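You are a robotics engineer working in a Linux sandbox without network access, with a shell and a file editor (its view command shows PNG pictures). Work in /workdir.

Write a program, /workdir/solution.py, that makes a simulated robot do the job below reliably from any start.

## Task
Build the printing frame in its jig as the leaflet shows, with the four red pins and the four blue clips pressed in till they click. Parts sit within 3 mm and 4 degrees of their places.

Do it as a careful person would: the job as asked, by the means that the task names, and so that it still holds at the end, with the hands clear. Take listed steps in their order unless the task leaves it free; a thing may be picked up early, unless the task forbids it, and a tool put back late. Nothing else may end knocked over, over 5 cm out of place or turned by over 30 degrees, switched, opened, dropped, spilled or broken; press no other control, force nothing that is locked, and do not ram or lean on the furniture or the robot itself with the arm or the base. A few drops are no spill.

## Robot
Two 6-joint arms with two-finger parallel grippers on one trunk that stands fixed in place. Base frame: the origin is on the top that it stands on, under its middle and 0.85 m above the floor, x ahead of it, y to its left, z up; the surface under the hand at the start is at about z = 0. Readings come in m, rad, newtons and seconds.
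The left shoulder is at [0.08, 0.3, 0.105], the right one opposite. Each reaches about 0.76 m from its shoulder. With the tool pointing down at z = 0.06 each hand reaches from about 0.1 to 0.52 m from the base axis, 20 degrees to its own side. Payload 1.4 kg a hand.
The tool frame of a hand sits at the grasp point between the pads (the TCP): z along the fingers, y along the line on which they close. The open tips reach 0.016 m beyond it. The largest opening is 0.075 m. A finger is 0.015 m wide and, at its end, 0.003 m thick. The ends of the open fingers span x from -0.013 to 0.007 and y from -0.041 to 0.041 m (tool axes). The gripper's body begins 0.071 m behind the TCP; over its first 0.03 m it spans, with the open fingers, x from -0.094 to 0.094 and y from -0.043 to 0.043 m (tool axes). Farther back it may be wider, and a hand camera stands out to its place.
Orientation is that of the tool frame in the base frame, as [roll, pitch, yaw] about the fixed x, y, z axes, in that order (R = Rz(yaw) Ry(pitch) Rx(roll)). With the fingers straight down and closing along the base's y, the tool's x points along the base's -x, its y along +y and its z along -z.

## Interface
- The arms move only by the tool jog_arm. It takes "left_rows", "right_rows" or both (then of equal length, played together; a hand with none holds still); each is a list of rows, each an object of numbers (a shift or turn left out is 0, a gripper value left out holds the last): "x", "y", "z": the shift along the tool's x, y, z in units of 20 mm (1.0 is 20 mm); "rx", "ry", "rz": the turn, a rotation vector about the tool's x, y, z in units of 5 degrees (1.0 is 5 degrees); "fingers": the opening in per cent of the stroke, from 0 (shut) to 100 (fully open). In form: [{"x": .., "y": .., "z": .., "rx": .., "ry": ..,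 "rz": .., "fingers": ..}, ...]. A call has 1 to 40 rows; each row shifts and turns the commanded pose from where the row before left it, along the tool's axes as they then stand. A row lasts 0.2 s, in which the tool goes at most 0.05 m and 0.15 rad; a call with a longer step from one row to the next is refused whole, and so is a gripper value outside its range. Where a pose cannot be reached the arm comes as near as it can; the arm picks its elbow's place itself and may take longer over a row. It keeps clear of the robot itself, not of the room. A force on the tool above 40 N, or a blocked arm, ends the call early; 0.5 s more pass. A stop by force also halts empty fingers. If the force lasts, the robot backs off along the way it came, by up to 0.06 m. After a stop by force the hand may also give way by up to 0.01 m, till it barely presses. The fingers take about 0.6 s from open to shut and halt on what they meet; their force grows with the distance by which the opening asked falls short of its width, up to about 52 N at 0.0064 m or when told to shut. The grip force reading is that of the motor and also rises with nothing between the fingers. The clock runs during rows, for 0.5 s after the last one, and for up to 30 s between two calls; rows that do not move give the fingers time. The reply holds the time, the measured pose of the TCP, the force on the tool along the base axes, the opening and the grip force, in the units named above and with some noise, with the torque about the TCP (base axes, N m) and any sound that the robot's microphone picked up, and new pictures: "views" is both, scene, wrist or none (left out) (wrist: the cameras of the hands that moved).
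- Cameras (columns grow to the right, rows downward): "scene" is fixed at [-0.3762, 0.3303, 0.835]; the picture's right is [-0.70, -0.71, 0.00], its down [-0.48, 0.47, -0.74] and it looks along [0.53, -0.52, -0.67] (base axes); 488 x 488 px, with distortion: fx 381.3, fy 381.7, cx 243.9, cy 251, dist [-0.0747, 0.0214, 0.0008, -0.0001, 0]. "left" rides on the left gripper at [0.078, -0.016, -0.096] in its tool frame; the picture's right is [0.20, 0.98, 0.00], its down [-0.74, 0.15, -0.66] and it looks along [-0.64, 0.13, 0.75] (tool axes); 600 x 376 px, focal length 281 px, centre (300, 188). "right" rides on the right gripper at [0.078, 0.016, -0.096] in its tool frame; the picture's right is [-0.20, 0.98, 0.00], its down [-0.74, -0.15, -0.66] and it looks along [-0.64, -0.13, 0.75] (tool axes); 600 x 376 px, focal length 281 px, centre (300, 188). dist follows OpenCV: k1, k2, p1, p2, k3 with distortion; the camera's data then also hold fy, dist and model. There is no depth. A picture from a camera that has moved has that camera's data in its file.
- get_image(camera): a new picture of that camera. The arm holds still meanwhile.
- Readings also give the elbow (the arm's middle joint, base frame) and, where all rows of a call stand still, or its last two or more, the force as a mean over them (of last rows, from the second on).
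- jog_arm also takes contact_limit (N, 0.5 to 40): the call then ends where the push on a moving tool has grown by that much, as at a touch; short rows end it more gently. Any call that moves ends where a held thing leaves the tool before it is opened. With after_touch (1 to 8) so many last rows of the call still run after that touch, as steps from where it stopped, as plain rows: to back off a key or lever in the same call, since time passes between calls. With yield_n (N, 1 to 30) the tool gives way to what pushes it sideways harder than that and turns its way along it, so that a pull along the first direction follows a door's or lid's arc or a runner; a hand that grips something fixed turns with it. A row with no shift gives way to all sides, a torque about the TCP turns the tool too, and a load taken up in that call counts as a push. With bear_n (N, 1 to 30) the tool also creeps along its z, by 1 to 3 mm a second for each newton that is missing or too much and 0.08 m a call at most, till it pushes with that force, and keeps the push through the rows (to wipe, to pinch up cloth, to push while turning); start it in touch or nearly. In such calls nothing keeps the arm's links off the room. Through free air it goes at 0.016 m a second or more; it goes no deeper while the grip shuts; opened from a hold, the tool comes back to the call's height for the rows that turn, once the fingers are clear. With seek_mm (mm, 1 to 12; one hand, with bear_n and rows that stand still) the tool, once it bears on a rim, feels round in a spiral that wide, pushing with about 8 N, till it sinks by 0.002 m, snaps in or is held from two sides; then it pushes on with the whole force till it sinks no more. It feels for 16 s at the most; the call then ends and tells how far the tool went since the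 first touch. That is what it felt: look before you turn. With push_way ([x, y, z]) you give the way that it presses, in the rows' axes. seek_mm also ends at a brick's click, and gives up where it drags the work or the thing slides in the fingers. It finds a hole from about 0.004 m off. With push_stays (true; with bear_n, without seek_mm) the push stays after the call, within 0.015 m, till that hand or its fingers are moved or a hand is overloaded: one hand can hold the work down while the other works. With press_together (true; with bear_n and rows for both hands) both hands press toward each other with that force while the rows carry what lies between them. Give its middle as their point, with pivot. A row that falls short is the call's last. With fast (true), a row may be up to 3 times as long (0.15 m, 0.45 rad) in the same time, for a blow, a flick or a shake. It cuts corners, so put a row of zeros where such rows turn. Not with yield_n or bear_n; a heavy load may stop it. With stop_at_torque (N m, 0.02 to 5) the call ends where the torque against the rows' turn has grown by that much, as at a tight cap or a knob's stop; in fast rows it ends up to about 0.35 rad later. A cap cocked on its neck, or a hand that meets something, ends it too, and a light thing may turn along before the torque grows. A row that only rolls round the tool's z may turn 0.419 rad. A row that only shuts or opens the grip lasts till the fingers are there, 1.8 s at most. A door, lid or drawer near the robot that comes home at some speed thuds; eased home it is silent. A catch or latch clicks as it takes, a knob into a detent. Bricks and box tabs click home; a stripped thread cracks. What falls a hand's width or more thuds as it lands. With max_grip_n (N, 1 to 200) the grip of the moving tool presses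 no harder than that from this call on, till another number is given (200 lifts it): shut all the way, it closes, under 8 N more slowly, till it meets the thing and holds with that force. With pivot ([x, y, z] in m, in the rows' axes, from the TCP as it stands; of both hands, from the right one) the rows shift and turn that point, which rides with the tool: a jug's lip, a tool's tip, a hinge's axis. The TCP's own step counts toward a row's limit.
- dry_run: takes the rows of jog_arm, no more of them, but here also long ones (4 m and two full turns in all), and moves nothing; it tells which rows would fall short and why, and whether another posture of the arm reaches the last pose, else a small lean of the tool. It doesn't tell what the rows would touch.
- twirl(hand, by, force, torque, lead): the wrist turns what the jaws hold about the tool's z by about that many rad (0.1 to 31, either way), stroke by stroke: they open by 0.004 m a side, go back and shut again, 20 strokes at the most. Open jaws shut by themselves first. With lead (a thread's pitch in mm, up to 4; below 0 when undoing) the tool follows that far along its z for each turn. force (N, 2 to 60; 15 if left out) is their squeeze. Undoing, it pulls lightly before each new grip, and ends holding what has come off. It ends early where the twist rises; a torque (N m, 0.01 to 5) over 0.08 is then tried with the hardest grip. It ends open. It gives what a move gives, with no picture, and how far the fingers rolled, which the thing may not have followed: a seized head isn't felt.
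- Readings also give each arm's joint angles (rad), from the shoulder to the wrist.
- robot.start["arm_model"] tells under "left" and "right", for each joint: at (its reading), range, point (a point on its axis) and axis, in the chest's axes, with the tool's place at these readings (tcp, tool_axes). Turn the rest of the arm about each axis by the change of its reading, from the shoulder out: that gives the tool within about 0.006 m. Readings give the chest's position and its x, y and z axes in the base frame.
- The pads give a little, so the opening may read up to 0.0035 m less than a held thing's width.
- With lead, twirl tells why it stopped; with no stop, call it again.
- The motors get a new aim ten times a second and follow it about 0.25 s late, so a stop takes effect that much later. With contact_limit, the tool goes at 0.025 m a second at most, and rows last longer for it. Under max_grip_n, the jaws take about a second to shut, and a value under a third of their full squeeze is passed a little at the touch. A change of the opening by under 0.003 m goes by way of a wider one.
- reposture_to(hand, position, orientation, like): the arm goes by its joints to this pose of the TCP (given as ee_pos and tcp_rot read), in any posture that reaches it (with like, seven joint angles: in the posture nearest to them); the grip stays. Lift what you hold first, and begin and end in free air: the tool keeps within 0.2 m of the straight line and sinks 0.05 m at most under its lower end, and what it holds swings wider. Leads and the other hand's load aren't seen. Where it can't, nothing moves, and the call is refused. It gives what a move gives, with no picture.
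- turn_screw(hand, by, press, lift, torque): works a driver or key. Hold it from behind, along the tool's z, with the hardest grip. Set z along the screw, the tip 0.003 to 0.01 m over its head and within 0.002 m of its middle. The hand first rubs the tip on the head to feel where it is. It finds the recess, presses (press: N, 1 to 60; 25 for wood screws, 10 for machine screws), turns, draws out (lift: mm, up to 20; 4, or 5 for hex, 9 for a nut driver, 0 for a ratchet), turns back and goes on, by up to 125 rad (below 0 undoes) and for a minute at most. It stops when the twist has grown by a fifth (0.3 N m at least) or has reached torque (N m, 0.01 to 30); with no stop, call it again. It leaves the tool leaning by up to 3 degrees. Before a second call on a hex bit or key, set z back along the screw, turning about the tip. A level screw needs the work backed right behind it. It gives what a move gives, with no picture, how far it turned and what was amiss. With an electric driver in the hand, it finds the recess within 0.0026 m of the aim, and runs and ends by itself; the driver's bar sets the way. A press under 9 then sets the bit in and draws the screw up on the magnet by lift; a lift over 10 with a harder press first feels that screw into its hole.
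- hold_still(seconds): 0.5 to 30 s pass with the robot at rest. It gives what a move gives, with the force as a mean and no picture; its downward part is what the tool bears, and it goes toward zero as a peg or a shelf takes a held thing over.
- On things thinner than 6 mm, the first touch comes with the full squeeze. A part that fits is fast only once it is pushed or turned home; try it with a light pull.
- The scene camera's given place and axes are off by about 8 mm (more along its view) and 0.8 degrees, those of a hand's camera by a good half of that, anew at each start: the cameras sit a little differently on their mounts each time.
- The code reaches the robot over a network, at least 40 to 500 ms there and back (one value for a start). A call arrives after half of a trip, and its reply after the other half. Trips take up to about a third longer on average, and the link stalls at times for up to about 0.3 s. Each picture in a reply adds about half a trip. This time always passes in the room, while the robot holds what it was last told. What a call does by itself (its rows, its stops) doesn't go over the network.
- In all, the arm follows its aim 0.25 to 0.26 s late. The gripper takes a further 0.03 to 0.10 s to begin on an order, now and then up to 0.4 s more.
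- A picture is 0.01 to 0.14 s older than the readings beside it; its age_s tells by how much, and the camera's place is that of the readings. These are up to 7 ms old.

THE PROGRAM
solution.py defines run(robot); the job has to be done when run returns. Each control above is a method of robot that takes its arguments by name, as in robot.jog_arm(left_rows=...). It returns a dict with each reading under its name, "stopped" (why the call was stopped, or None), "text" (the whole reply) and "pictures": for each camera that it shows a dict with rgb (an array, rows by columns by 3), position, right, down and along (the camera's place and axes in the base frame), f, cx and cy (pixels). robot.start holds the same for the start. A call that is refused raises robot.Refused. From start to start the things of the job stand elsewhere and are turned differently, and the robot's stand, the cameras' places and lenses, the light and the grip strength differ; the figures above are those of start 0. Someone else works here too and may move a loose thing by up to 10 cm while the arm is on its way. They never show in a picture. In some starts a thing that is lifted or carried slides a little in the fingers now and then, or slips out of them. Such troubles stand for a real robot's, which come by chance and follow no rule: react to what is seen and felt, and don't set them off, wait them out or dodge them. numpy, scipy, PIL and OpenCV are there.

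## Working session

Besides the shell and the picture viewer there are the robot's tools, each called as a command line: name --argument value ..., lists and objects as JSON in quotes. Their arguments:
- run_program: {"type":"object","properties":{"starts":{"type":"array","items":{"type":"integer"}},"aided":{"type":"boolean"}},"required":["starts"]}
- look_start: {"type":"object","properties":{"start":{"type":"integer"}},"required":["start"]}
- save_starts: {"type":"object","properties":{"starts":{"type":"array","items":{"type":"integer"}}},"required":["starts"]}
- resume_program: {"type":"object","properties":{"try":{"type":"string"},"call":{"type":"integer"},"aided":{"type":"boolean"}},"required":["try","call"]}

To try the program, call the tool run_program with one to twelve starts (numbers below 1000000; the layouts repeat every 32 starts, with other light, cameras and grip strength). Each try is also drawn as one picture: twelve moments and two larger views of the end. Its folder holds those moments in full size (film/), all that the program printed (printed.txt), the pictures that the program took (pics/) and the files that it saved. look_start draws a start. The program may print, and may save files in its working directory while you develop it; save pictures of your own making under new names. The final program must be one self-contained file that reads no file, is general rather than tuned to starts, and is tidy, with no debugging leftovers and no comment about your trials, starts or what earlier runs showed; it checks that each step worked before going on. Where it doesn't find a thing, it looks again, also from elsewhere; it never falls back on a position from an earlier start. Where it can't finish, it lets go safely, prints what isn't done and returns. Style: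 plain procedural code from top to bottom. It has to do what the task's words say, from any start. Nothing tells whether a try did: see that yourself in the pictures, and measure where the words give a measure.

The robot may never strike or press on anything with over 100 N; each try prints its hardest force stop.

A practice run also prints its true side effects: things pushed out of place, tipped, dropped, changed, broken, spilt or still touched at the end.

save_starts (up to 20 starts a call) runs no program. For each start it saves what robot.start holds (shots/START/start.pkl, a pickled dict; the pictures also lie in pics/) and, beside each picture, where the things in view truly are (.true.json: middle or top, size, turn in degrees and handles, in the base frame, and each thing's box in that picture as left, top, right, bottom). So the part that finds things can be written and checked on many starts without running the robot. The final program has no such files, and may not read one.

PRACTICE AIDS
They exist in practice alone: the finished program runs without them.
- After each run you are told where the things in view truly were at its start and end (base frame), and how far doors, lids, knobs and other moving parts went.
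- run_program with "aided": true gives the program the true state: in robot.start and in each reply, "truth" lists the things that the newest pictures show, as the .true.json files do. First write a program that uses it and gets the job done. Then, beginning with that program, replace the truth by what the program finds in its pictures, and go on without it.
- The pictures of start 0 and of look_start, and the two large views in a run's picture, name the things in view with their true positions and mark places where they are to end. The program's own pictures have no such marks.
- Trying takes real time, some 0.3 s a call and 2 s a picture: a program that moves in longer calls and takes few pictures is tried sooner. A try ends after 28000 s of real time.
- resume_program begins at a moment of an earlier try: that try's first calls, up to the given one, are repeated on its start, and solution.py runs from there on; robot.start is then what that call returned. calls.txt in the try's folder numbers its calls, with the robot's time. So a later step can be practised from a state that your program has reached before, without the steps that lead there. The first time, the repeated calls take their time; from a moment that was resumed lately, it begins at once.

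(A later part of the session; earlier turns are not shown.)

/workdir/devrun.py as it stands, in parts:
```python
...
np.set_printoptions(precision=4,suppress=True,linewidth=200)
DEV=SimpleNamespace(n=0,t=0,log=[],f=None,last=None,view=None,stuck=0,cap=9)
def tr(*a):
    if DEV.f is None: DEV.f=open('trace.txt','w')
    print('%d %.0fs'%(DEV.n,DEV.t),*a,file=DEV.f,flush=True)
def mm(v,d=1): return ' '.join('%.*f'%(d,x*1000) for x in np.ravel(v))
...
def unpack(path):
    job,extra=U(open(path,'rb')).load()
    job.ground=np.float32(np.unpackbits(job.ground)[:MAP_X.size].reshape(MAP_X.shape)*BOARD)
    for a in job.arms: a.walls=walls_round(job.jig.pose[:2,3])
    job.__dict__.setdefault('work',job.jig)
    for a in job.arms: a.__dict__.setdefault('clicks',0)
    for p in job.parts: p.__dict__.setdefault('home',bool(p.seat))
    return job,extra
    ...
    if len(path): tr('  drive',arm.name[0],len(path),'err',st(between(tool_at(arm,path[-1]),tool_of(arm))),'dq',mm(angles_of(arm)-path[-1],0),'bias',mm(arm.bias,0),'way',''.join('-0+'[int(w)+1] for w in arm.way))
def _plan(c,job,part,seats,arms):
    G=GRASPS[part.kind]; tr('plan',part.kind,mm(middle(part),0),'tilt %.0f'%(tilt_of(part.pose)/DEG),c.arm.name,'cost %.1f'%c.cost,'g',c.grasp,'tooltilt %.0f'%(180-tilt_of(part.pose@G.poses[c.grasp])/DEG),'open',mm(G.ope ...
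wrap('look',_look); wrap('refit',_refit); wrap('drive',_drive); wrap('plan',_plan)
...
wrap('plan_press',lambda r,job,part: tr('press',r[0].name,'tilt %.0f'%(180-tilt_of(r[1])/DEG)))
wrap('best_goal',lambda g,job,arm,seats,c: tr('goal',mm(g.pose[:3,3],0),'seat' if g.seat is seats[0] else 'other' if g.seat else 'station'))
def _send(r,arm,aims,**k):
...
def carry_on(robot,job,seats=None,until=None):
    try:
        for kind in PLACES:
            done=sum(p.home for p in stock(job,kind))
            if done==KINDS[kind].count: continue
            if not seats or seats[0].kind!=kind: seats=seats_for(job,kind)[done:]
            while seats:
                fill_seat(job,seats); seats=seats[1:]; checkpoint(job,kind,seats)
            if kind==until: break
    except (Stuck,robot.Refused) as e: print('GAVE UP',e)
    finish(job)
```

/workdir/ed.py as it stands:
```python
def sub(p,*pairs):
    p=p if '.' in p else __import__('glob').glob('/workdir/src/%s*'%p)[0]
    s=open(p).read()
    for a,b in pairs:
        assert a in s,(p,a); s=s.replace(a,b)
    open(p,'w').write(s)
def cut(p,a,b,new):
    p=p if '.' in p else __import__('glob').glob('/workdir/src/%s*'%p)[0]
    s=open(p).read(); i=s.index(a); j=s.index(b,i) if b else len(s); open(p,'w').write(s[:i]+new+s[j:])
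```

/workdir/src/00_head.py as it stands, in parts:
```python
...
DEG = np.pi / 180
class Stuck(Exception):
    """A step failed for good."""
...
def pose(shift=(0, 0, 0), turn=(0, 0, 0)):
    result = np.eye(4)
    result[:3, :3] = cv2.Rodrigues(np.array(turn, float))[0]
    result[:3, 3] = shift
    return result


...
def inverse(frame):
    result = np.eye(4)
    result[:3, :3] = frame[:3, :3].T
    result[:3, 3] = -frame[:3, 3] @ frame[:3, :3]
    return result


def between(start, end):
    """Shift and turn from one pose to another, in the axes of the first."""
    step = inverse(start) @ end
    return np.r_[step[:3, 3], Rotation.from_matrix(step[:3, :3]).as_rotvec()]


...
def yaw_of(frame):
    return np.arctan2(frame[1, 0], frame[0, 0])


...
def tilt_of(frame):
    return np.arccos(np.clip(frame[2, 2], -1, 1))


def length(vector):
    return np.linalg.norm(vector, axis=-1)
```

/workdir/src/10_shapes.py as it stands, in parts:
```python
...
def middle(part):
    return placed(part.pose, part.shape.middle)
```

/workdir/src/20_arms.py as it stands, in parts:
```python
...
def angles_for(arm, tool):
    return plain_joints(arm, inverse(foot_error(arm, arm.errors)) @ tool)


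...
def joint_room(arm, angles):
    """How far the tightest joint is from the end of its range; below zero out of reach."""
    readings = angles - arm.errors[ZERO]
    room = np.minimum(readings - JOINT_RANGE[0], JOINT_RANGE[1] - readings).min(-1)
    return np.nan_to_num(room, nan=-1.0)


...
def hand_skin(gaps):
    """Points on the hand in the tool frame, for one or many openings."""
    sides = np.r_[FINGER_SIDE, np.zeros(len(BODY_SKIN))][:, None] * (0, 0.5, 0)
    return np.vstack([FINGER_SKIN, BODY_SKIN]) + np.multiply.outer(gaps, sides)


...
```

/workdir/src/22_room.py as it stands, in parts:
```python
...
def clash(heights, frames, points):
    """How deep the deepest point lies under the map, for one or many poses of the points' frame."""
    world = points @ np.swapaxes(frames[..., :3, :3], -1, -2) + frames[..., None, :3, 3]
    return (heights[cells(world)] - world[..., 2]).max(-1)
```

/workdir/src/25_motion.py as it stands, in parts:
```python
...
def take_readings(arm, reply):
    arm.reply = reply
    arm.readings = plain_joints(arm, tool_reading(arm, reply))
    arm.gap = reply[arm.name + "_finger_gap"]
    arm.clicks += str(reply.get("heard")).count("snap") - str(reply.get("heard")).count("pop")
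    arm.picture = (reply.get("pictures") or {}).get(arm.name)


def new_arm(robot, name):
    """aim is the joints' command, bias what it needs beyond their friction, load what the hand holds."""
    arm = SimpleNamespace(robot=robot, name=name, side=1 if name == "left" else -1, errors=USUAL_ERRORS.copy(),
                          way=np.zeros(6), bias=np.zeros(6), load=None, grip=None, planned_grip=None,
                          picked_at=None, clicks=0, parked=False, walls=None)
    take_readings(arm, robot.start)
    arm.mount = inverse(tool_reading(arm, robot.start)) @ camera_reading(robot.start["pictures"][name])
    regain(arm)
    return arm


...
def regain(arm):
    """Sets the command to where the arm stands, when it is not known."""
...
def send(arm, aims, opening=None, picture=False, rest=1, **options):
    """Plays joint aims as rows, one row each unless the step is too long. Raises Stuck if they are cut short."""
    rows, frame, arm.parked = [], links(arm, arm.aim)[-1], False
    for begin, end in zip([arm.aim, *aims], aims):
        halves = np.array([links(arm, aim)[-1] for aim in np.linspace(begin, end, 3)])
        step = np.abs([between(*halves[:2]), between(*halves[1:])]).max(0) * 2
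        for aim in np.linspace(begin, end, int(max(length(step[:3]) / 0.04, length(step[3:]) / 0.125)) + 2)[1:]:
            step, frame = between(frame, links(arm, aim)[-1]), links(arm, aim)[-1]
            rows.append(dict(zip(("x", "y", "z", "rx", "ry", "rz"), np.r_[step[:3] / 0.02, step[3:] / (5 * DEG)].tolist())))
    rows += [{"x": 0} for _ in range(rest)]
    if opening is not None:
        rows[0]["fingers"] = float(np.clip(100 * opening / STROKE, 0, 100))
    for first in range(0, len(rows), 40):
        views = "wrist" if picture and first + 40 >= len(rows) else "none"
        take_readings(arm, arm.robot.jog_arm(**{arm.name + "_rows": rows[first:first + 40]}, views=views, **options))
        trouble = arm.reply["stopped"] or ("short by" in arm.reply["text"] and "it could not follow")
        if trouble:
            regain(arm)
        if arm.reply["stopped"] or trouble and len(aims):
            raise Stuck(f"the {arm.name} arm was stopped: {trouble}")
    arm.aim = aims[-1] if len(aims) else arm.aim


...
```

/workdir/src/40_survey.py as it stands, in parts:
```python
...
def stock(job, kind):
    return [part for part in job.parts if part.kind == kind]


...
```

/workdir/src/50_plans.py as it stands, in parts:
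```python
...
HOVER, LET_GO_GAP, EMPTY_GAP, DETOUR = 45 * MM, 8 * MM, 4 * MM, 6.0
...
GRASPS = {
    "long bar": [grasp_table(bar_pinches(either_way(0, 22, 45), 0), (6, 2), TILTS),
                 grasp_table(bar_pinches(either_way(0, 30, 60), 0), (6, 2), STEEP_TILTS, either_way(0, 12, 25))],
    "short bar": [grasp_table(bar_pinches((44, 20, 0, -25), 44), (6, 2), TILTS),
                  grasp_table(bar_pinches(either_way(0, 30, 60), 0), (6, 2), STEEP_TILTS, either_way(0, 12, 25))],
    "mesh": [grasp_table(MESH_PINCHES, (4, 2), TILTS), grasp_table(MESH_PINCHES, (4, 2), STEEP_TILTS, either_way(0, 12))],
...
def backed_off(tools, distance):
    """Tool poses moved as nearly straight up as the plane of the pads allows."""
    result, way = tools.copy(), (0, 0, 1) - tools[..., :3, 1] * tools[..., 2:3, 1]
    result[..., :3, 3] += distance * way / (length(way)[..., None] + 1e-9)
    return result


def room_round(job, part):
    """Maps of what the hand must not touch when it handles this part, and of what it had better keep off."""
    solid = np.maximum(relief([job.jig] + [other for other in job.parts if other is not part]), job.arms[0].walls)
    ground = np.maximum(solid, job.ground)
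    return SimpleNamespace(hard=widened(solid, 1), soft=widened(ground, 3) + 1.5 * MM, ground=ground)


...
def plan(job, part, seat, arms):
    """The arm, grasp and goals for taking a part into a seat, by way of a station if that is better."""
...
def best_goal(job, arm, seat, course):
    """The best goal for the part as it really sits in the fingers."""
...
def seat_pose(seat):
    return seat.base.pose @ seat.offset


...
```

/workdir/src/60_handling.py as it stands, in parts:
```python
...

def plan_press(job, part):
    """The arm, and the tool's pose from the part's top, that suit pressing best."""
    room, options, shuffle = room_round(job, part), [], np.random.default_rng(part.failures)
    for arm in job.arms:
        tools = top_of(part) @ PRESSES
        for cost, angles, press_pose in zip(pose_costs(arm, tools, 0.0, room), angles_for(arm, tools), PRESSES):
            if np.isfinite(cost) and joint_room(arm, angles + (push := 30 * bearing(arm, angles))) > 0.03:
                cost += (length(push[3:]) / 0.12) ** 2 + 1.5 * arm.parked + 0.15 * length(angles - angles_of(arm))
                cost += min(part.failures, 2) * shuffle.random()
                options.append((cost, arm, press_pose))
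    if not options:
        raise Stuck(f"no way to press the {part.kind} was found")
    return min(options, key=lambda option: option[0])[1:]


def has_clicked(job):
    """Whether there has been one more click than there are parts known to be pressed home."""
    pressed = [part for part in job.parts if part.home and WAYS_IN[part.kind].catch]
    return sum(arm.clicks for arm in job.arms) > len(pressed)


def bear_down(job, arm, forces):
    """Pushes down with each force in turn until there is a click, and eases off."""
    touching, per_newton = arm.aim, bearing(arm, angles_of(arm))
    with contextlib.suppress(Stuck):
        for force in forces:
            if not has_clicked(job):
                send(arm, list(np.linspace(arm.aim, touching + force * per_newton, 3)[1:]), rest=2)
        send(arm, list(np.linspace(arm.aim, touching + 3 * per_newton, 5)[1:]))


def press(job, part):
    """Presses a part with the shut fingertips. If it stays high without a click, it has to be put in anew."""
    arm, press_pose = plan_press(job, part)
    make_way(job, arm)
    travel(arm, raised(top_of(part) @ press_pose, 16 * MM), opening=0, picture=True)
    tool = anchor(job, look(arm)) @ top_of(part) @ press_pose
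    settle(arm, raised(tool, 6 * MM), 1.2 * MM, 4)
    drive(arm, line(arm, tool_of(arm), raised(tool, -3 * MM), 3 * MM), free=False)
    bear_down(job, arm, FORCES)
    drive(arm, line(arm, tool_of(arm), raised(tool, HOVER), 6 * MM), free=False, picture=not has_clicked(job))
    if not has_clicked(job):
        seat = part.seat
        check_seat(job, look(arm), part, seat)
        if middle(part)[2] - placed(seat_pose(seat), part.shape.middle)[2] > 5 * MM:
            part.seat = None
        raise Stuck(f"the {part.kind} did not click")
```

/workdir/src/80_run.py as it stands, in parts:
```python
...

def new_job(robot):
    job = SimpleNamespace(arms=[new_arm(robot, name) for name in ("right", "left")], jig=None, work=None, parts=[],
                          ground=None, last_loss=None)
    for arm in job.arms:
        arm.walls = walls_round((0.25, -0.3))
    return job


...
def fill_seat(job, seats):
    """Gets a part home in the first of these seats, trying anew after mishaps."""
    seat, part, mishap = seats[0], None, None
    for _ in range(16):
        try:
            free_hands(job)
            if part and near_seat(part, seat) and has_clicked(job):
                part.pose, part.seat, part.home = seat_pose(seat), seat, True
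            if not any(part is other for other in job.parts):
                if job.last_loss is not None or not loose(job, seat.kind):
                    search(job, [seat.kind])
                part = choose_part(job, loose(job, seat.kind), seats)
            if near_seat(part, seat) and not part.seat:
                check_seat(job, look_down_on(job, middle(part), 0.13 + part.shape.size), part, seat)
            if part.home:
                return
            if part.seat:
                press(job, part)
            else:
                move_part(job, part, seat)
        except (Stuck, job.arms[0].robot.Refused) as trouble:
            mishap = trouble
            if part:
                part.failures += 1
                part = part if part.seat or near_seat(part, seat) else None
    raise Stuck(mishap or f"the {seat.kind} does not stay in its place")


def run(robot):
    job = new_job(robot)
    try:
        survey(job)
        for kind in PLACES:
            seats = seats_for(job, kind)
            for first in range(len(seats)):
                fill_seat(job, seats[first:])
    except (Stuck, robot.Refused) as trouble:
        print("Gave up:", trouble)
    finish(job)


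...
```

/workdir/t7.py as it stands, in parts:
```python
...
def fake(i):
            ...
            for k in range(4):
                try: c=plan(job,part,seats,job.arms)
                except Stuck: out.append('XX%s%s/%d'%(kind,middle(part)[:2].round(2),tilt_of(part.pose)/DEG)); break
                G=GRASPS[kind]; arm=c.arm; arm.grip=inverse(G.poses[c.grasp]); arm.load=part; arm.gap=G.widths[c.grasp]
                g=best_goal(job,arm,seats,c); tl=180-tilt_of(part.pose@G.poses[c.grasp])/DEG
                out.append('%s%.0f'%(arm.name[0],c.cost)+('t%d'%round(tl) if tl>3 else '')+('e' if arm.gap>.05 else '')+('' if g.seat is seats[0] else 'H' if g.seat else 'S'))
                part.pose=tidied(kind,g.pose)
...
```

```bash
cd /workdir; export OMP_NUM_THREADS=1; python3 - <<'E'
from ed import *
sub('25',('''    arm.clicks += str(reply.get("heard")).count("snap") - str(reply.get("heard")).count("pop")
''','''    arm.sounds += str(reply.get("heard") or "")
'''),('clicks=0, ','sounds="", '),
('''        if trouble:
            regain(arm)
        if arm.reply["stopped"] or trouble and len(aims):
            raise''','''        if trouble:
            harmless = not (arm.reply["stopped"] or len(aims) or picture)
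            regain(arm)
            if not harmless:
                raise'''),
('''                raise Stuck(f"the {arm.name} arm was stopped''','''                raise Stuck(f"the {arm.name} arm was stopped'''))
cut('60','def has_clicked','def bear_down','''def heard(job, sound):
    return sum(arm.sounds.count(sound) for arm in job.arms)


def has_clicked(job):
    return heard(job, "snap") > job.clicks


''')
sub('80',('ground=None, last_loss=None)','ground=None, last_loss=None, clicks=0)'),
('def new_job(robot):\n','def new_job(robot):\n    """work is what the next part goes into, clicks counts those of the parts that are known to be home."""\n'),
('                part.pose, part.seat, part.home = seat_pose(seat), seat, True\n','                part.pose, part.seat, part.home, job.clicks = seat_pose(seat), seat, True, heard(job, "snap")\n'),
('''0.13 + part.shape.size), part, seat)
''','''0.13 + part.shape.size), part, seat)
                part.failures += not part.seat
'''),
('''                fill_seat(job, seats[first:])
''','''                fill_seat(job, seats[first:])
        press_again(job)
'''),
('def run(robot):','''def press_again(job):
    """If a pin or clip was heard to pop out, presses them in turn until as many have clicked anew."""
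    pressed = stock(job, "clip") + stock(job, "pin")
    for part in 2 * pressed:
        job.clicks = heard(job, "snap")
        if job.clicks - heard(job, "pop") < len(pressed):
            with contextlib.suppress(Stuck):
                press(job, part)
    if heard(job, "snap") - heard(job, "pop") < len(pressed):
        raise Stuck("a pin or clip has come undone")


def run(robot):'''))
sub('60',('''def press(job, part):''','''def press(job, part, seat):'''),('        seat = part.seat\n',''))
sub('80',('                press(job, part)\n            else','                press(job, part, seat)\n            else'),
('''    pressed = stock(job, "clip") + stock(job, "pin")
    for part in 2 * pressed:''','''    pressed = [(part, part.seat) for part in stock(job, "clip") + stock(job, "pin")]
    for part, seat in 2 * pressed:'''),('                press(job, part)\n    if heard','                press(job, part, seat)\n    if heard'))
sub('/workdir/devrun.py',("""def _plan(c,job,part,seats,arms):
    G=GRASPS[part.kind]; tr('plan',part.kind,mm(middle(part),0),'tilt %.0f'%(tilt_of(part.pose)/DEG),c.arm.name,'cost %.1f'%c.cost,'g',c.grasp,'tooltilt %.0f'%(180-tilt_of(part.pose@G.poses[c.grasp])/DEG),'open',mm(G.openings[c.grasp],0),len(c.goals))""",
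"""def _plan(c,job,part,seats,arms):
    g=c.grasp; tr('plan',part.kind,mm(middle(part),0),'tilt %.0f'%(tilt_of(part.pose)/DEG),c.arm.name,'cost %.1f'%c.cost,'skew %.0f'%(length(between(g.pose,g.held)[3:])/DEG),'tooltilt %.0f'%(180-tilt_of(part.pose@g.pose)/DEG),'open',mm(g.opening,0),len(c.goals))"""),
("'seat' if g.seat is seats[0] else 'other' if g.seat else 'station'","'seat' if g.seat else 'station'"),
("a.__dict__.setdefault('clicks',0)","a.__dict__.setdefault('sounds','')"),
("            if kind==until: break\n","            if kind==until: break\n        else: press_again(job)\n"),
("stuck=0,cap=9","stuck=0,cap=14"))
sub('/workdir/t7.py',("c=plan(job,part,seats,job.arms)","c=plan(job,part,seats[0],job.arms)"),
("G=GRASPS[kind]; arm=c.arm; arm.grip=inverse(G.poses[c.grasp]); arm.load=part; arm.gap=G.widths[c.grasp]","G=c.grasp; arm=c.arm; arm.grip=inverse(G.held); arm.load=part; arm.gap=G.width; sk=length(between(G.pose,G.held)[3:])/DEG"),
("best_goal(job,arm,seats,c); tl=180-tilt_of(part.pose@G.poses[c.grasp])/DEG","best_goal(job,arm,seats[0],c); tl=180-tilt_of(part.pose@G.pose)/DEG"),
("+('e' if arm.gap>.05 else '')","+('e' if arm.gap>.05 else '')+('k%d'%round(sk) if sk>1 else '')"))
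E
sed -n 60,82p src/25*; (python3 t7.py $(seq 0 15) > o1.txt 2>&1 & python3 t7.py $(seq 16 31) > o2.txt 2>&1; wait); cat o1.txt o2.txt
```

```text
    for begin, end in zip([arm.aim, *aims], aims):
        halves = np.array([links(arm, aim)[-1] for aim in np.linspace(begin, end, 3)])
        step = np.abs([between(*halves[:2]), between(*halves[1:])]).max(0) * 2
        for aim in np.linspace(begin, end, int(max(length(step[:3]) / 0.04, length(step[3:]) / 0.125)) + 2)[1:]:
            step, frame = between(frame, links(arm, aim)[-1]), links(arm, aim)[-1]
            rows.append(dict(zip(("x", "y", "z", "rx", "ry", "rz"), np.r_[step[:3] / 0.02, step[3:] / (5 * DEG)].tolist())))
    rows += [{"x": 0} for _ in range(rest)]
    if opening is not None:
        rows[0]["fingers"] = float(np.clip(100 * opening / STROKE, 0, 100))
    for first in range(0, len(rows), 40):
        views = "wrist" if picture and first + 40 >= len(rows) else "none"
        take_readings(arm, arm.robot.jog_arm(**{arm.name + "_rows": rows[first:first + 40]}, views=views, **options))
        trouble = arm.reply["stopped"] or ("short by" in arm.reply["text"] and "it could not follow")
        if trouble:
            harmless = not (arm.reply["stopped"] or len(aims) or picture)
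            regain(arm)
            if not harmless:
                raise Stuck(f"the {arm.name} arm was stopped: {trouble}")
    arm.aim = aims[-1] if len(aims) else arm.aim


def drive(arm, path, free=True, **options):
    """Takes the joints through these true angles, each aimed ahead by its friction.
0 5s | r1 r0 | r0 r1 | r3t28 r2t10 l2t10 l1 | l2t10 | r3t11 r1 r7t28e r1
1 3s | r1 r1 | r0 r1 | r3t20 l4t35 l1t10 l0 | l1 | r6t25 r1 r6t28
2 5s | r1 r1t17 | r0 r7S r1 | r1t10 r1 l2t10 l1 | l2t10 | r7t26e r3t28 r8t22e r1
3 11s | r1 r0 | r7t4S r1 r1 | l18t30k10S r8t35 r8t36 l7t35 r1 | l2t10 | r9t28e r1 r9t35 r4t23
4 4s | r1 r1 | r0 r1 | r1 r1 r1t10 l1 | l2t10 | r1 r1 r5t22 r3t25
5 3s | r1 r0 | r1 r1 | r5t28 r1 l2t10 l5t3 | l2t10 | r3t20 r1 r6t28 r3t20
6 10s | r1t15 r1 | r0 r7S r1 | r1 r1 r1t10 r1 | r1t10 | r13t35k22 r14t36S r1 r5t19 r1
7 6s | r1 r0 | r1 r10t21S r1 | r1 r2t10 r7t28 l1 | l2t10 | r1 r1 r6t28 r1
8 5s | r1 r1 | r1 r1 | r3t20 l5t28 l2t10 l1 | l1 | r4t12 r1 r10t35k10 r10t35ek10
9 4s | r4t20 r1 | r7S r1 r1 | r2t10 r2t10 l2t10 | l1 | r2t10 r2e r6t28 r1
10 4s | r3t9 r1 | r0 r1 | r1t10 l2t10 l1t10 l1t4 | l1 | r1t10 r1 r6t18e r1
11 4s | r1 r2t20 | r1 r1 | r3t20 r1 l2t10 l1 | l2t10 | r3t28 r1t9 r1 r1t10
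12 4s | r1 r0 | r0 r1 | r1 r2t10 l2t10 l1 | l2t10 | r2t13 r2t20 r3t20 r1
13 7s | r1 r0 | r0 r1 | r1 r1 l3t33 l1 | r1t10 | r3t18 r1t3 r10t26k22 r3t19
14 6s | r1 r1 | r1t4 r8t34 | r1 r1 r1t10 r0 | r1t10 | r1 r5t20e r4t20 r1
15 10s | r1 r0 | r1t10 r7t5S r1 | r1 r3t28 r1 l1t10 | r1 | r5t20e r1 r2 r3t10e
16 4s | r1 r1 | r0 r0 | r2t10 r1 r1t10 r1 | r1t10 | r1
17 7s | r1 r7 | r7t10S r1 r0 | r6 r1 r1 r1 | r1 | r6t28 r1 r7t27 r15t35k22S r1
18 5s | r1 r1 | r0 r1t10 | r2t10 r0 l5t35 r0 | r1t10 | r10t35e r3t20 XXclip[ 0.54 -0.69]/10 r1t10
19 5s | r1 r0 | r7S r1t10 r0 | r1 r4t28 r1t10 l4t24 | r1 | r2t10 r1 r2t11 r5t20e
20 12s | r1 r1 | r1 r0 | r1 r11t37 r1 r0 | r0 | r4t20 r1 r10t28e r1
21 4s | r1 r0 | r0 r1 | r1 r1 r8t28 l1 | l2t10 | r1 r1 r5t21 r3t20
22 8s | r1 r1 | r8t23S r1 r1 | r1 l3t20 l1t10 l0 | l1 | r1t10 r1 r3t20 r1
23 8s | r10t35 r1 | r0 r0 | r1 r0 r1 r0 | r1t10 | r13t25k45 r2t10 r4t18 r1
24 4s | r1 r1 | r0 r1 | l9t35 l2t10 l1t10 l1 | l1 | r1 r1 r2t10 r1
25 4s | r1 r1t10 | r1 r1 | r3t28 r2t10 l2t10 l1t10 | l2t10 | r1t10 r1 r9t35
26 11s | r1 r1 | r1 r1 | r2t10 r0 r1t10 l2t10 | r1t10 | r10t35e r2t10 XXclip[ 0.52 -0.7 ]/12 r2t10
27 11s | r1 r1 | r1 r8t10S r1 | r2t10 r0 r1t10 r2 | r1t10 | r6t24e r2t10 r13t30k22 r1
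28 5s | r1 r0 | r0 r1 | r1 r1 r1t10 l1 | l2t10 | r1 r1 r9t35 r4t25
29 6s | r1 r1 | r1t10 r2t10 | r1 r4t28 l2t10 l1t10 | r1t10 | r2t10 r2t19 r9t27k22 r1
30 5s | r1t5 r0 | r12t35S r1 r1 | r3t20 r2t10 l2t10 l1 | l2t10 | r2t19 r2t10 r1 r1
31 6s | r1 r1 | r7S r1 r1 | r1 r0 l1t10 l1 | l1 | r1t10 r1t10 r7t28e r1
```

```bash
cd /workdir; export OMP_NUM_THREADS=1; cat > t18.py <<'E'
from t7 import *
for i in (18,26,6):
    job=fake(i); job.parts=[p for p in job.parts if p.kind=='clip']; arm=job.arms[0]
    p=max(job.parts,key=lambda p:length(middle(p)[:2]-(.06,-.3))); print(i,[middle(q).round(3) for q in job.parts],'yaw',yaw_of(p.pose)/DEG,'normal',p.pose[:3,2],'radial',np.arctan2(*(middle(p)[:2]-(.06,-.3))[::-1])/DEG)
    G=GRASPS['clip'][1]; tools=p.pose@G.pose; room=room_round(job,p)
    m1=joint_room(arm,angles_for(arm,tools)); m2=joint_room(arm,angles_for(arm,backed_off(tools,HOVER))); sk=hand_skin(G.opening)
    c=clash(room.hard,tools,sk); g=clash(room.ground,tools,sk); t=np.arccos(-tools[:,2,2])/DEG
    ok=np.flatnonzero(m1>.05); ok=ok[np.argsort(c[ok])][:6]
    for k in ok: print('  m %.2f %.2f clash %.1f ground %.1f tilt %.0f skew %.0f w %.0f'%(m1[k],m2[k],c[k]*1e3,g[k]*1e3,t[k],length(between(G.pose[k],G.held[k])[3:])/DEG,G.width[k]*1e3))
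E
python3 t18.py
```

```text
18 [array([ 0.544, -0.692,  0.009]), array([ 0.33 , -0.676,  0.013]), array([ 0.424, -0.681,  0.013]), array([ 0.57 , -0.584,  0.006])] yaw -61.37040993994967 normal [ 0.1736 -0.      0.9848] radial -39.004613195924534
  m 0.12 -1.00 clash -7.7 ground -3.7 tilt 32 skew 34 w 22
  m 0.12 -1.00 clash -7.4 ground -4.4 tilt 32 skew 34 w 22
  m 0.19 -1.00 clash -7.3 ground -0.6 tilt 34 skew 22 w 22
  m 0.62 0.47 clash -7.2 ground -2.0 tilt 40 skew 34 w 22
  m 0.12 -1.00 clash -6.9 ground -0.7 tilt 35 skew 10 w 22
  m 0.62 0.47 clash -6.9 ground -2.0 tilt 40 skew 34 w 22
26 [array([ 0.434, -0.605,  0.013]), array([ 0.566, -0.594,  0.006]), array([ 0.358, -0.683,  0.013]), array([ 0.516, -0.699,  0.012])] yaw -59.46263616957966 normal [ 0.1723 -0.1446  0.9744] radial -41.18592516570964
  m 0.32 -1.00 clash -12.5 ground -1.8 tilt 38 skew 10 w 22
  m 0.32 -1.00 clash -12.1 ground -5.8 tilt 38 skew 10 w 22
  m 0.51 0.29 clash -11.4 ground -4.9 tilt 37 skew 34 w 22
  m 0.51 0.29 clash -11.4 ground -5.2 tilt 37 skew 34 w 22
  m 0.32 -1.00 clash -10.6 ground 0.2 tilt 38 skew 10 w 22
  m 0.48 0.24 clash -10.4 ground -2.4 tilt 37 skew 0 w 22
6 [array([ 0.324, -0.66 ,  0.013]), array([ 0.584, -0.607,  0.006]), array([ 0.356, -0.717,  0.01 ]), array([ 0.531, -0.712,  0.01 ])] yaw 132.3438266665285 normal [-0.0272 -0.1541  0.9877] radial -41.17731184955188
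  m 0.26 -0.15 clash -9.1 ground -1.2 tilt 41 skew 34 w 22
  m 0.26 -0.15 clash -8.9 ground -3.7 tilt 41 skew 34 w 22
  m 0.30 -0.01 clash -8.7 ground -5.7 tilt 35 skew 10 w 22
  m 0.55 0.40 clash -8.6 ground -0.7 tilt 41 skew 22 w 22
  m 0.38 0.13 clash -8.5 ground -5.5 tilt 36 skew 0 w 22
  m 0.30 -0.01 clash -8.3 ground -5.3 tilt 35 skew 10 w 22
```

```bash
cd /workdir; ls; wc -l src/*; cat build.py
```

```text
__pycache__
ba2.py
build.py
dbg.py
dev.py
devrun.py
ed.py
errm.py
errm2.py
ev.py
g1.pkl
kin.py
lagm.py
lay.py
lay2.py
mont.py
o1.txt
o2.txt
ortho.py
pics
plot.py
runs
sfm.py
shots
solution.py
src
src_bak1
start0
sv.py
t1.py
t10.py
t11.py
t12.py
t13.py
t14.py
t15.py
t16.py
t17.py
t18.py
t2.py
t3.py
t4.py
t5.py
t6.py
t7.py
t8.py
t9.py
tf.sh
tt.py
v
x1.py
x2.py
x3.py
x4.py
x5.py
x6.py
   81 src/00_head.py
  177 src/10_shapes.py
  140 src/20_arms.py
   35 src/22_room.py
  178 src/25_motion.py
  158 src/30_edges.py
  177 src/32_search.py
  154 src/35_looking.py
   83 src/40_survey.py
  245 src/50_plans.py
  234 src/60_handling.py
  107 src/80_run.py
 1769 total
import glob,sys
s='\n\n'.join(open(f).read().rstrip()+'\n' for f in sorted(glob.glob('/workdir/src/[0-8]*.py')))
for f in sys.argv[1:]: s+='\n\n'+open(f).read()
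open('/workdir/solution.py','w').write(s); compile(s,'solution.py','exec')
```

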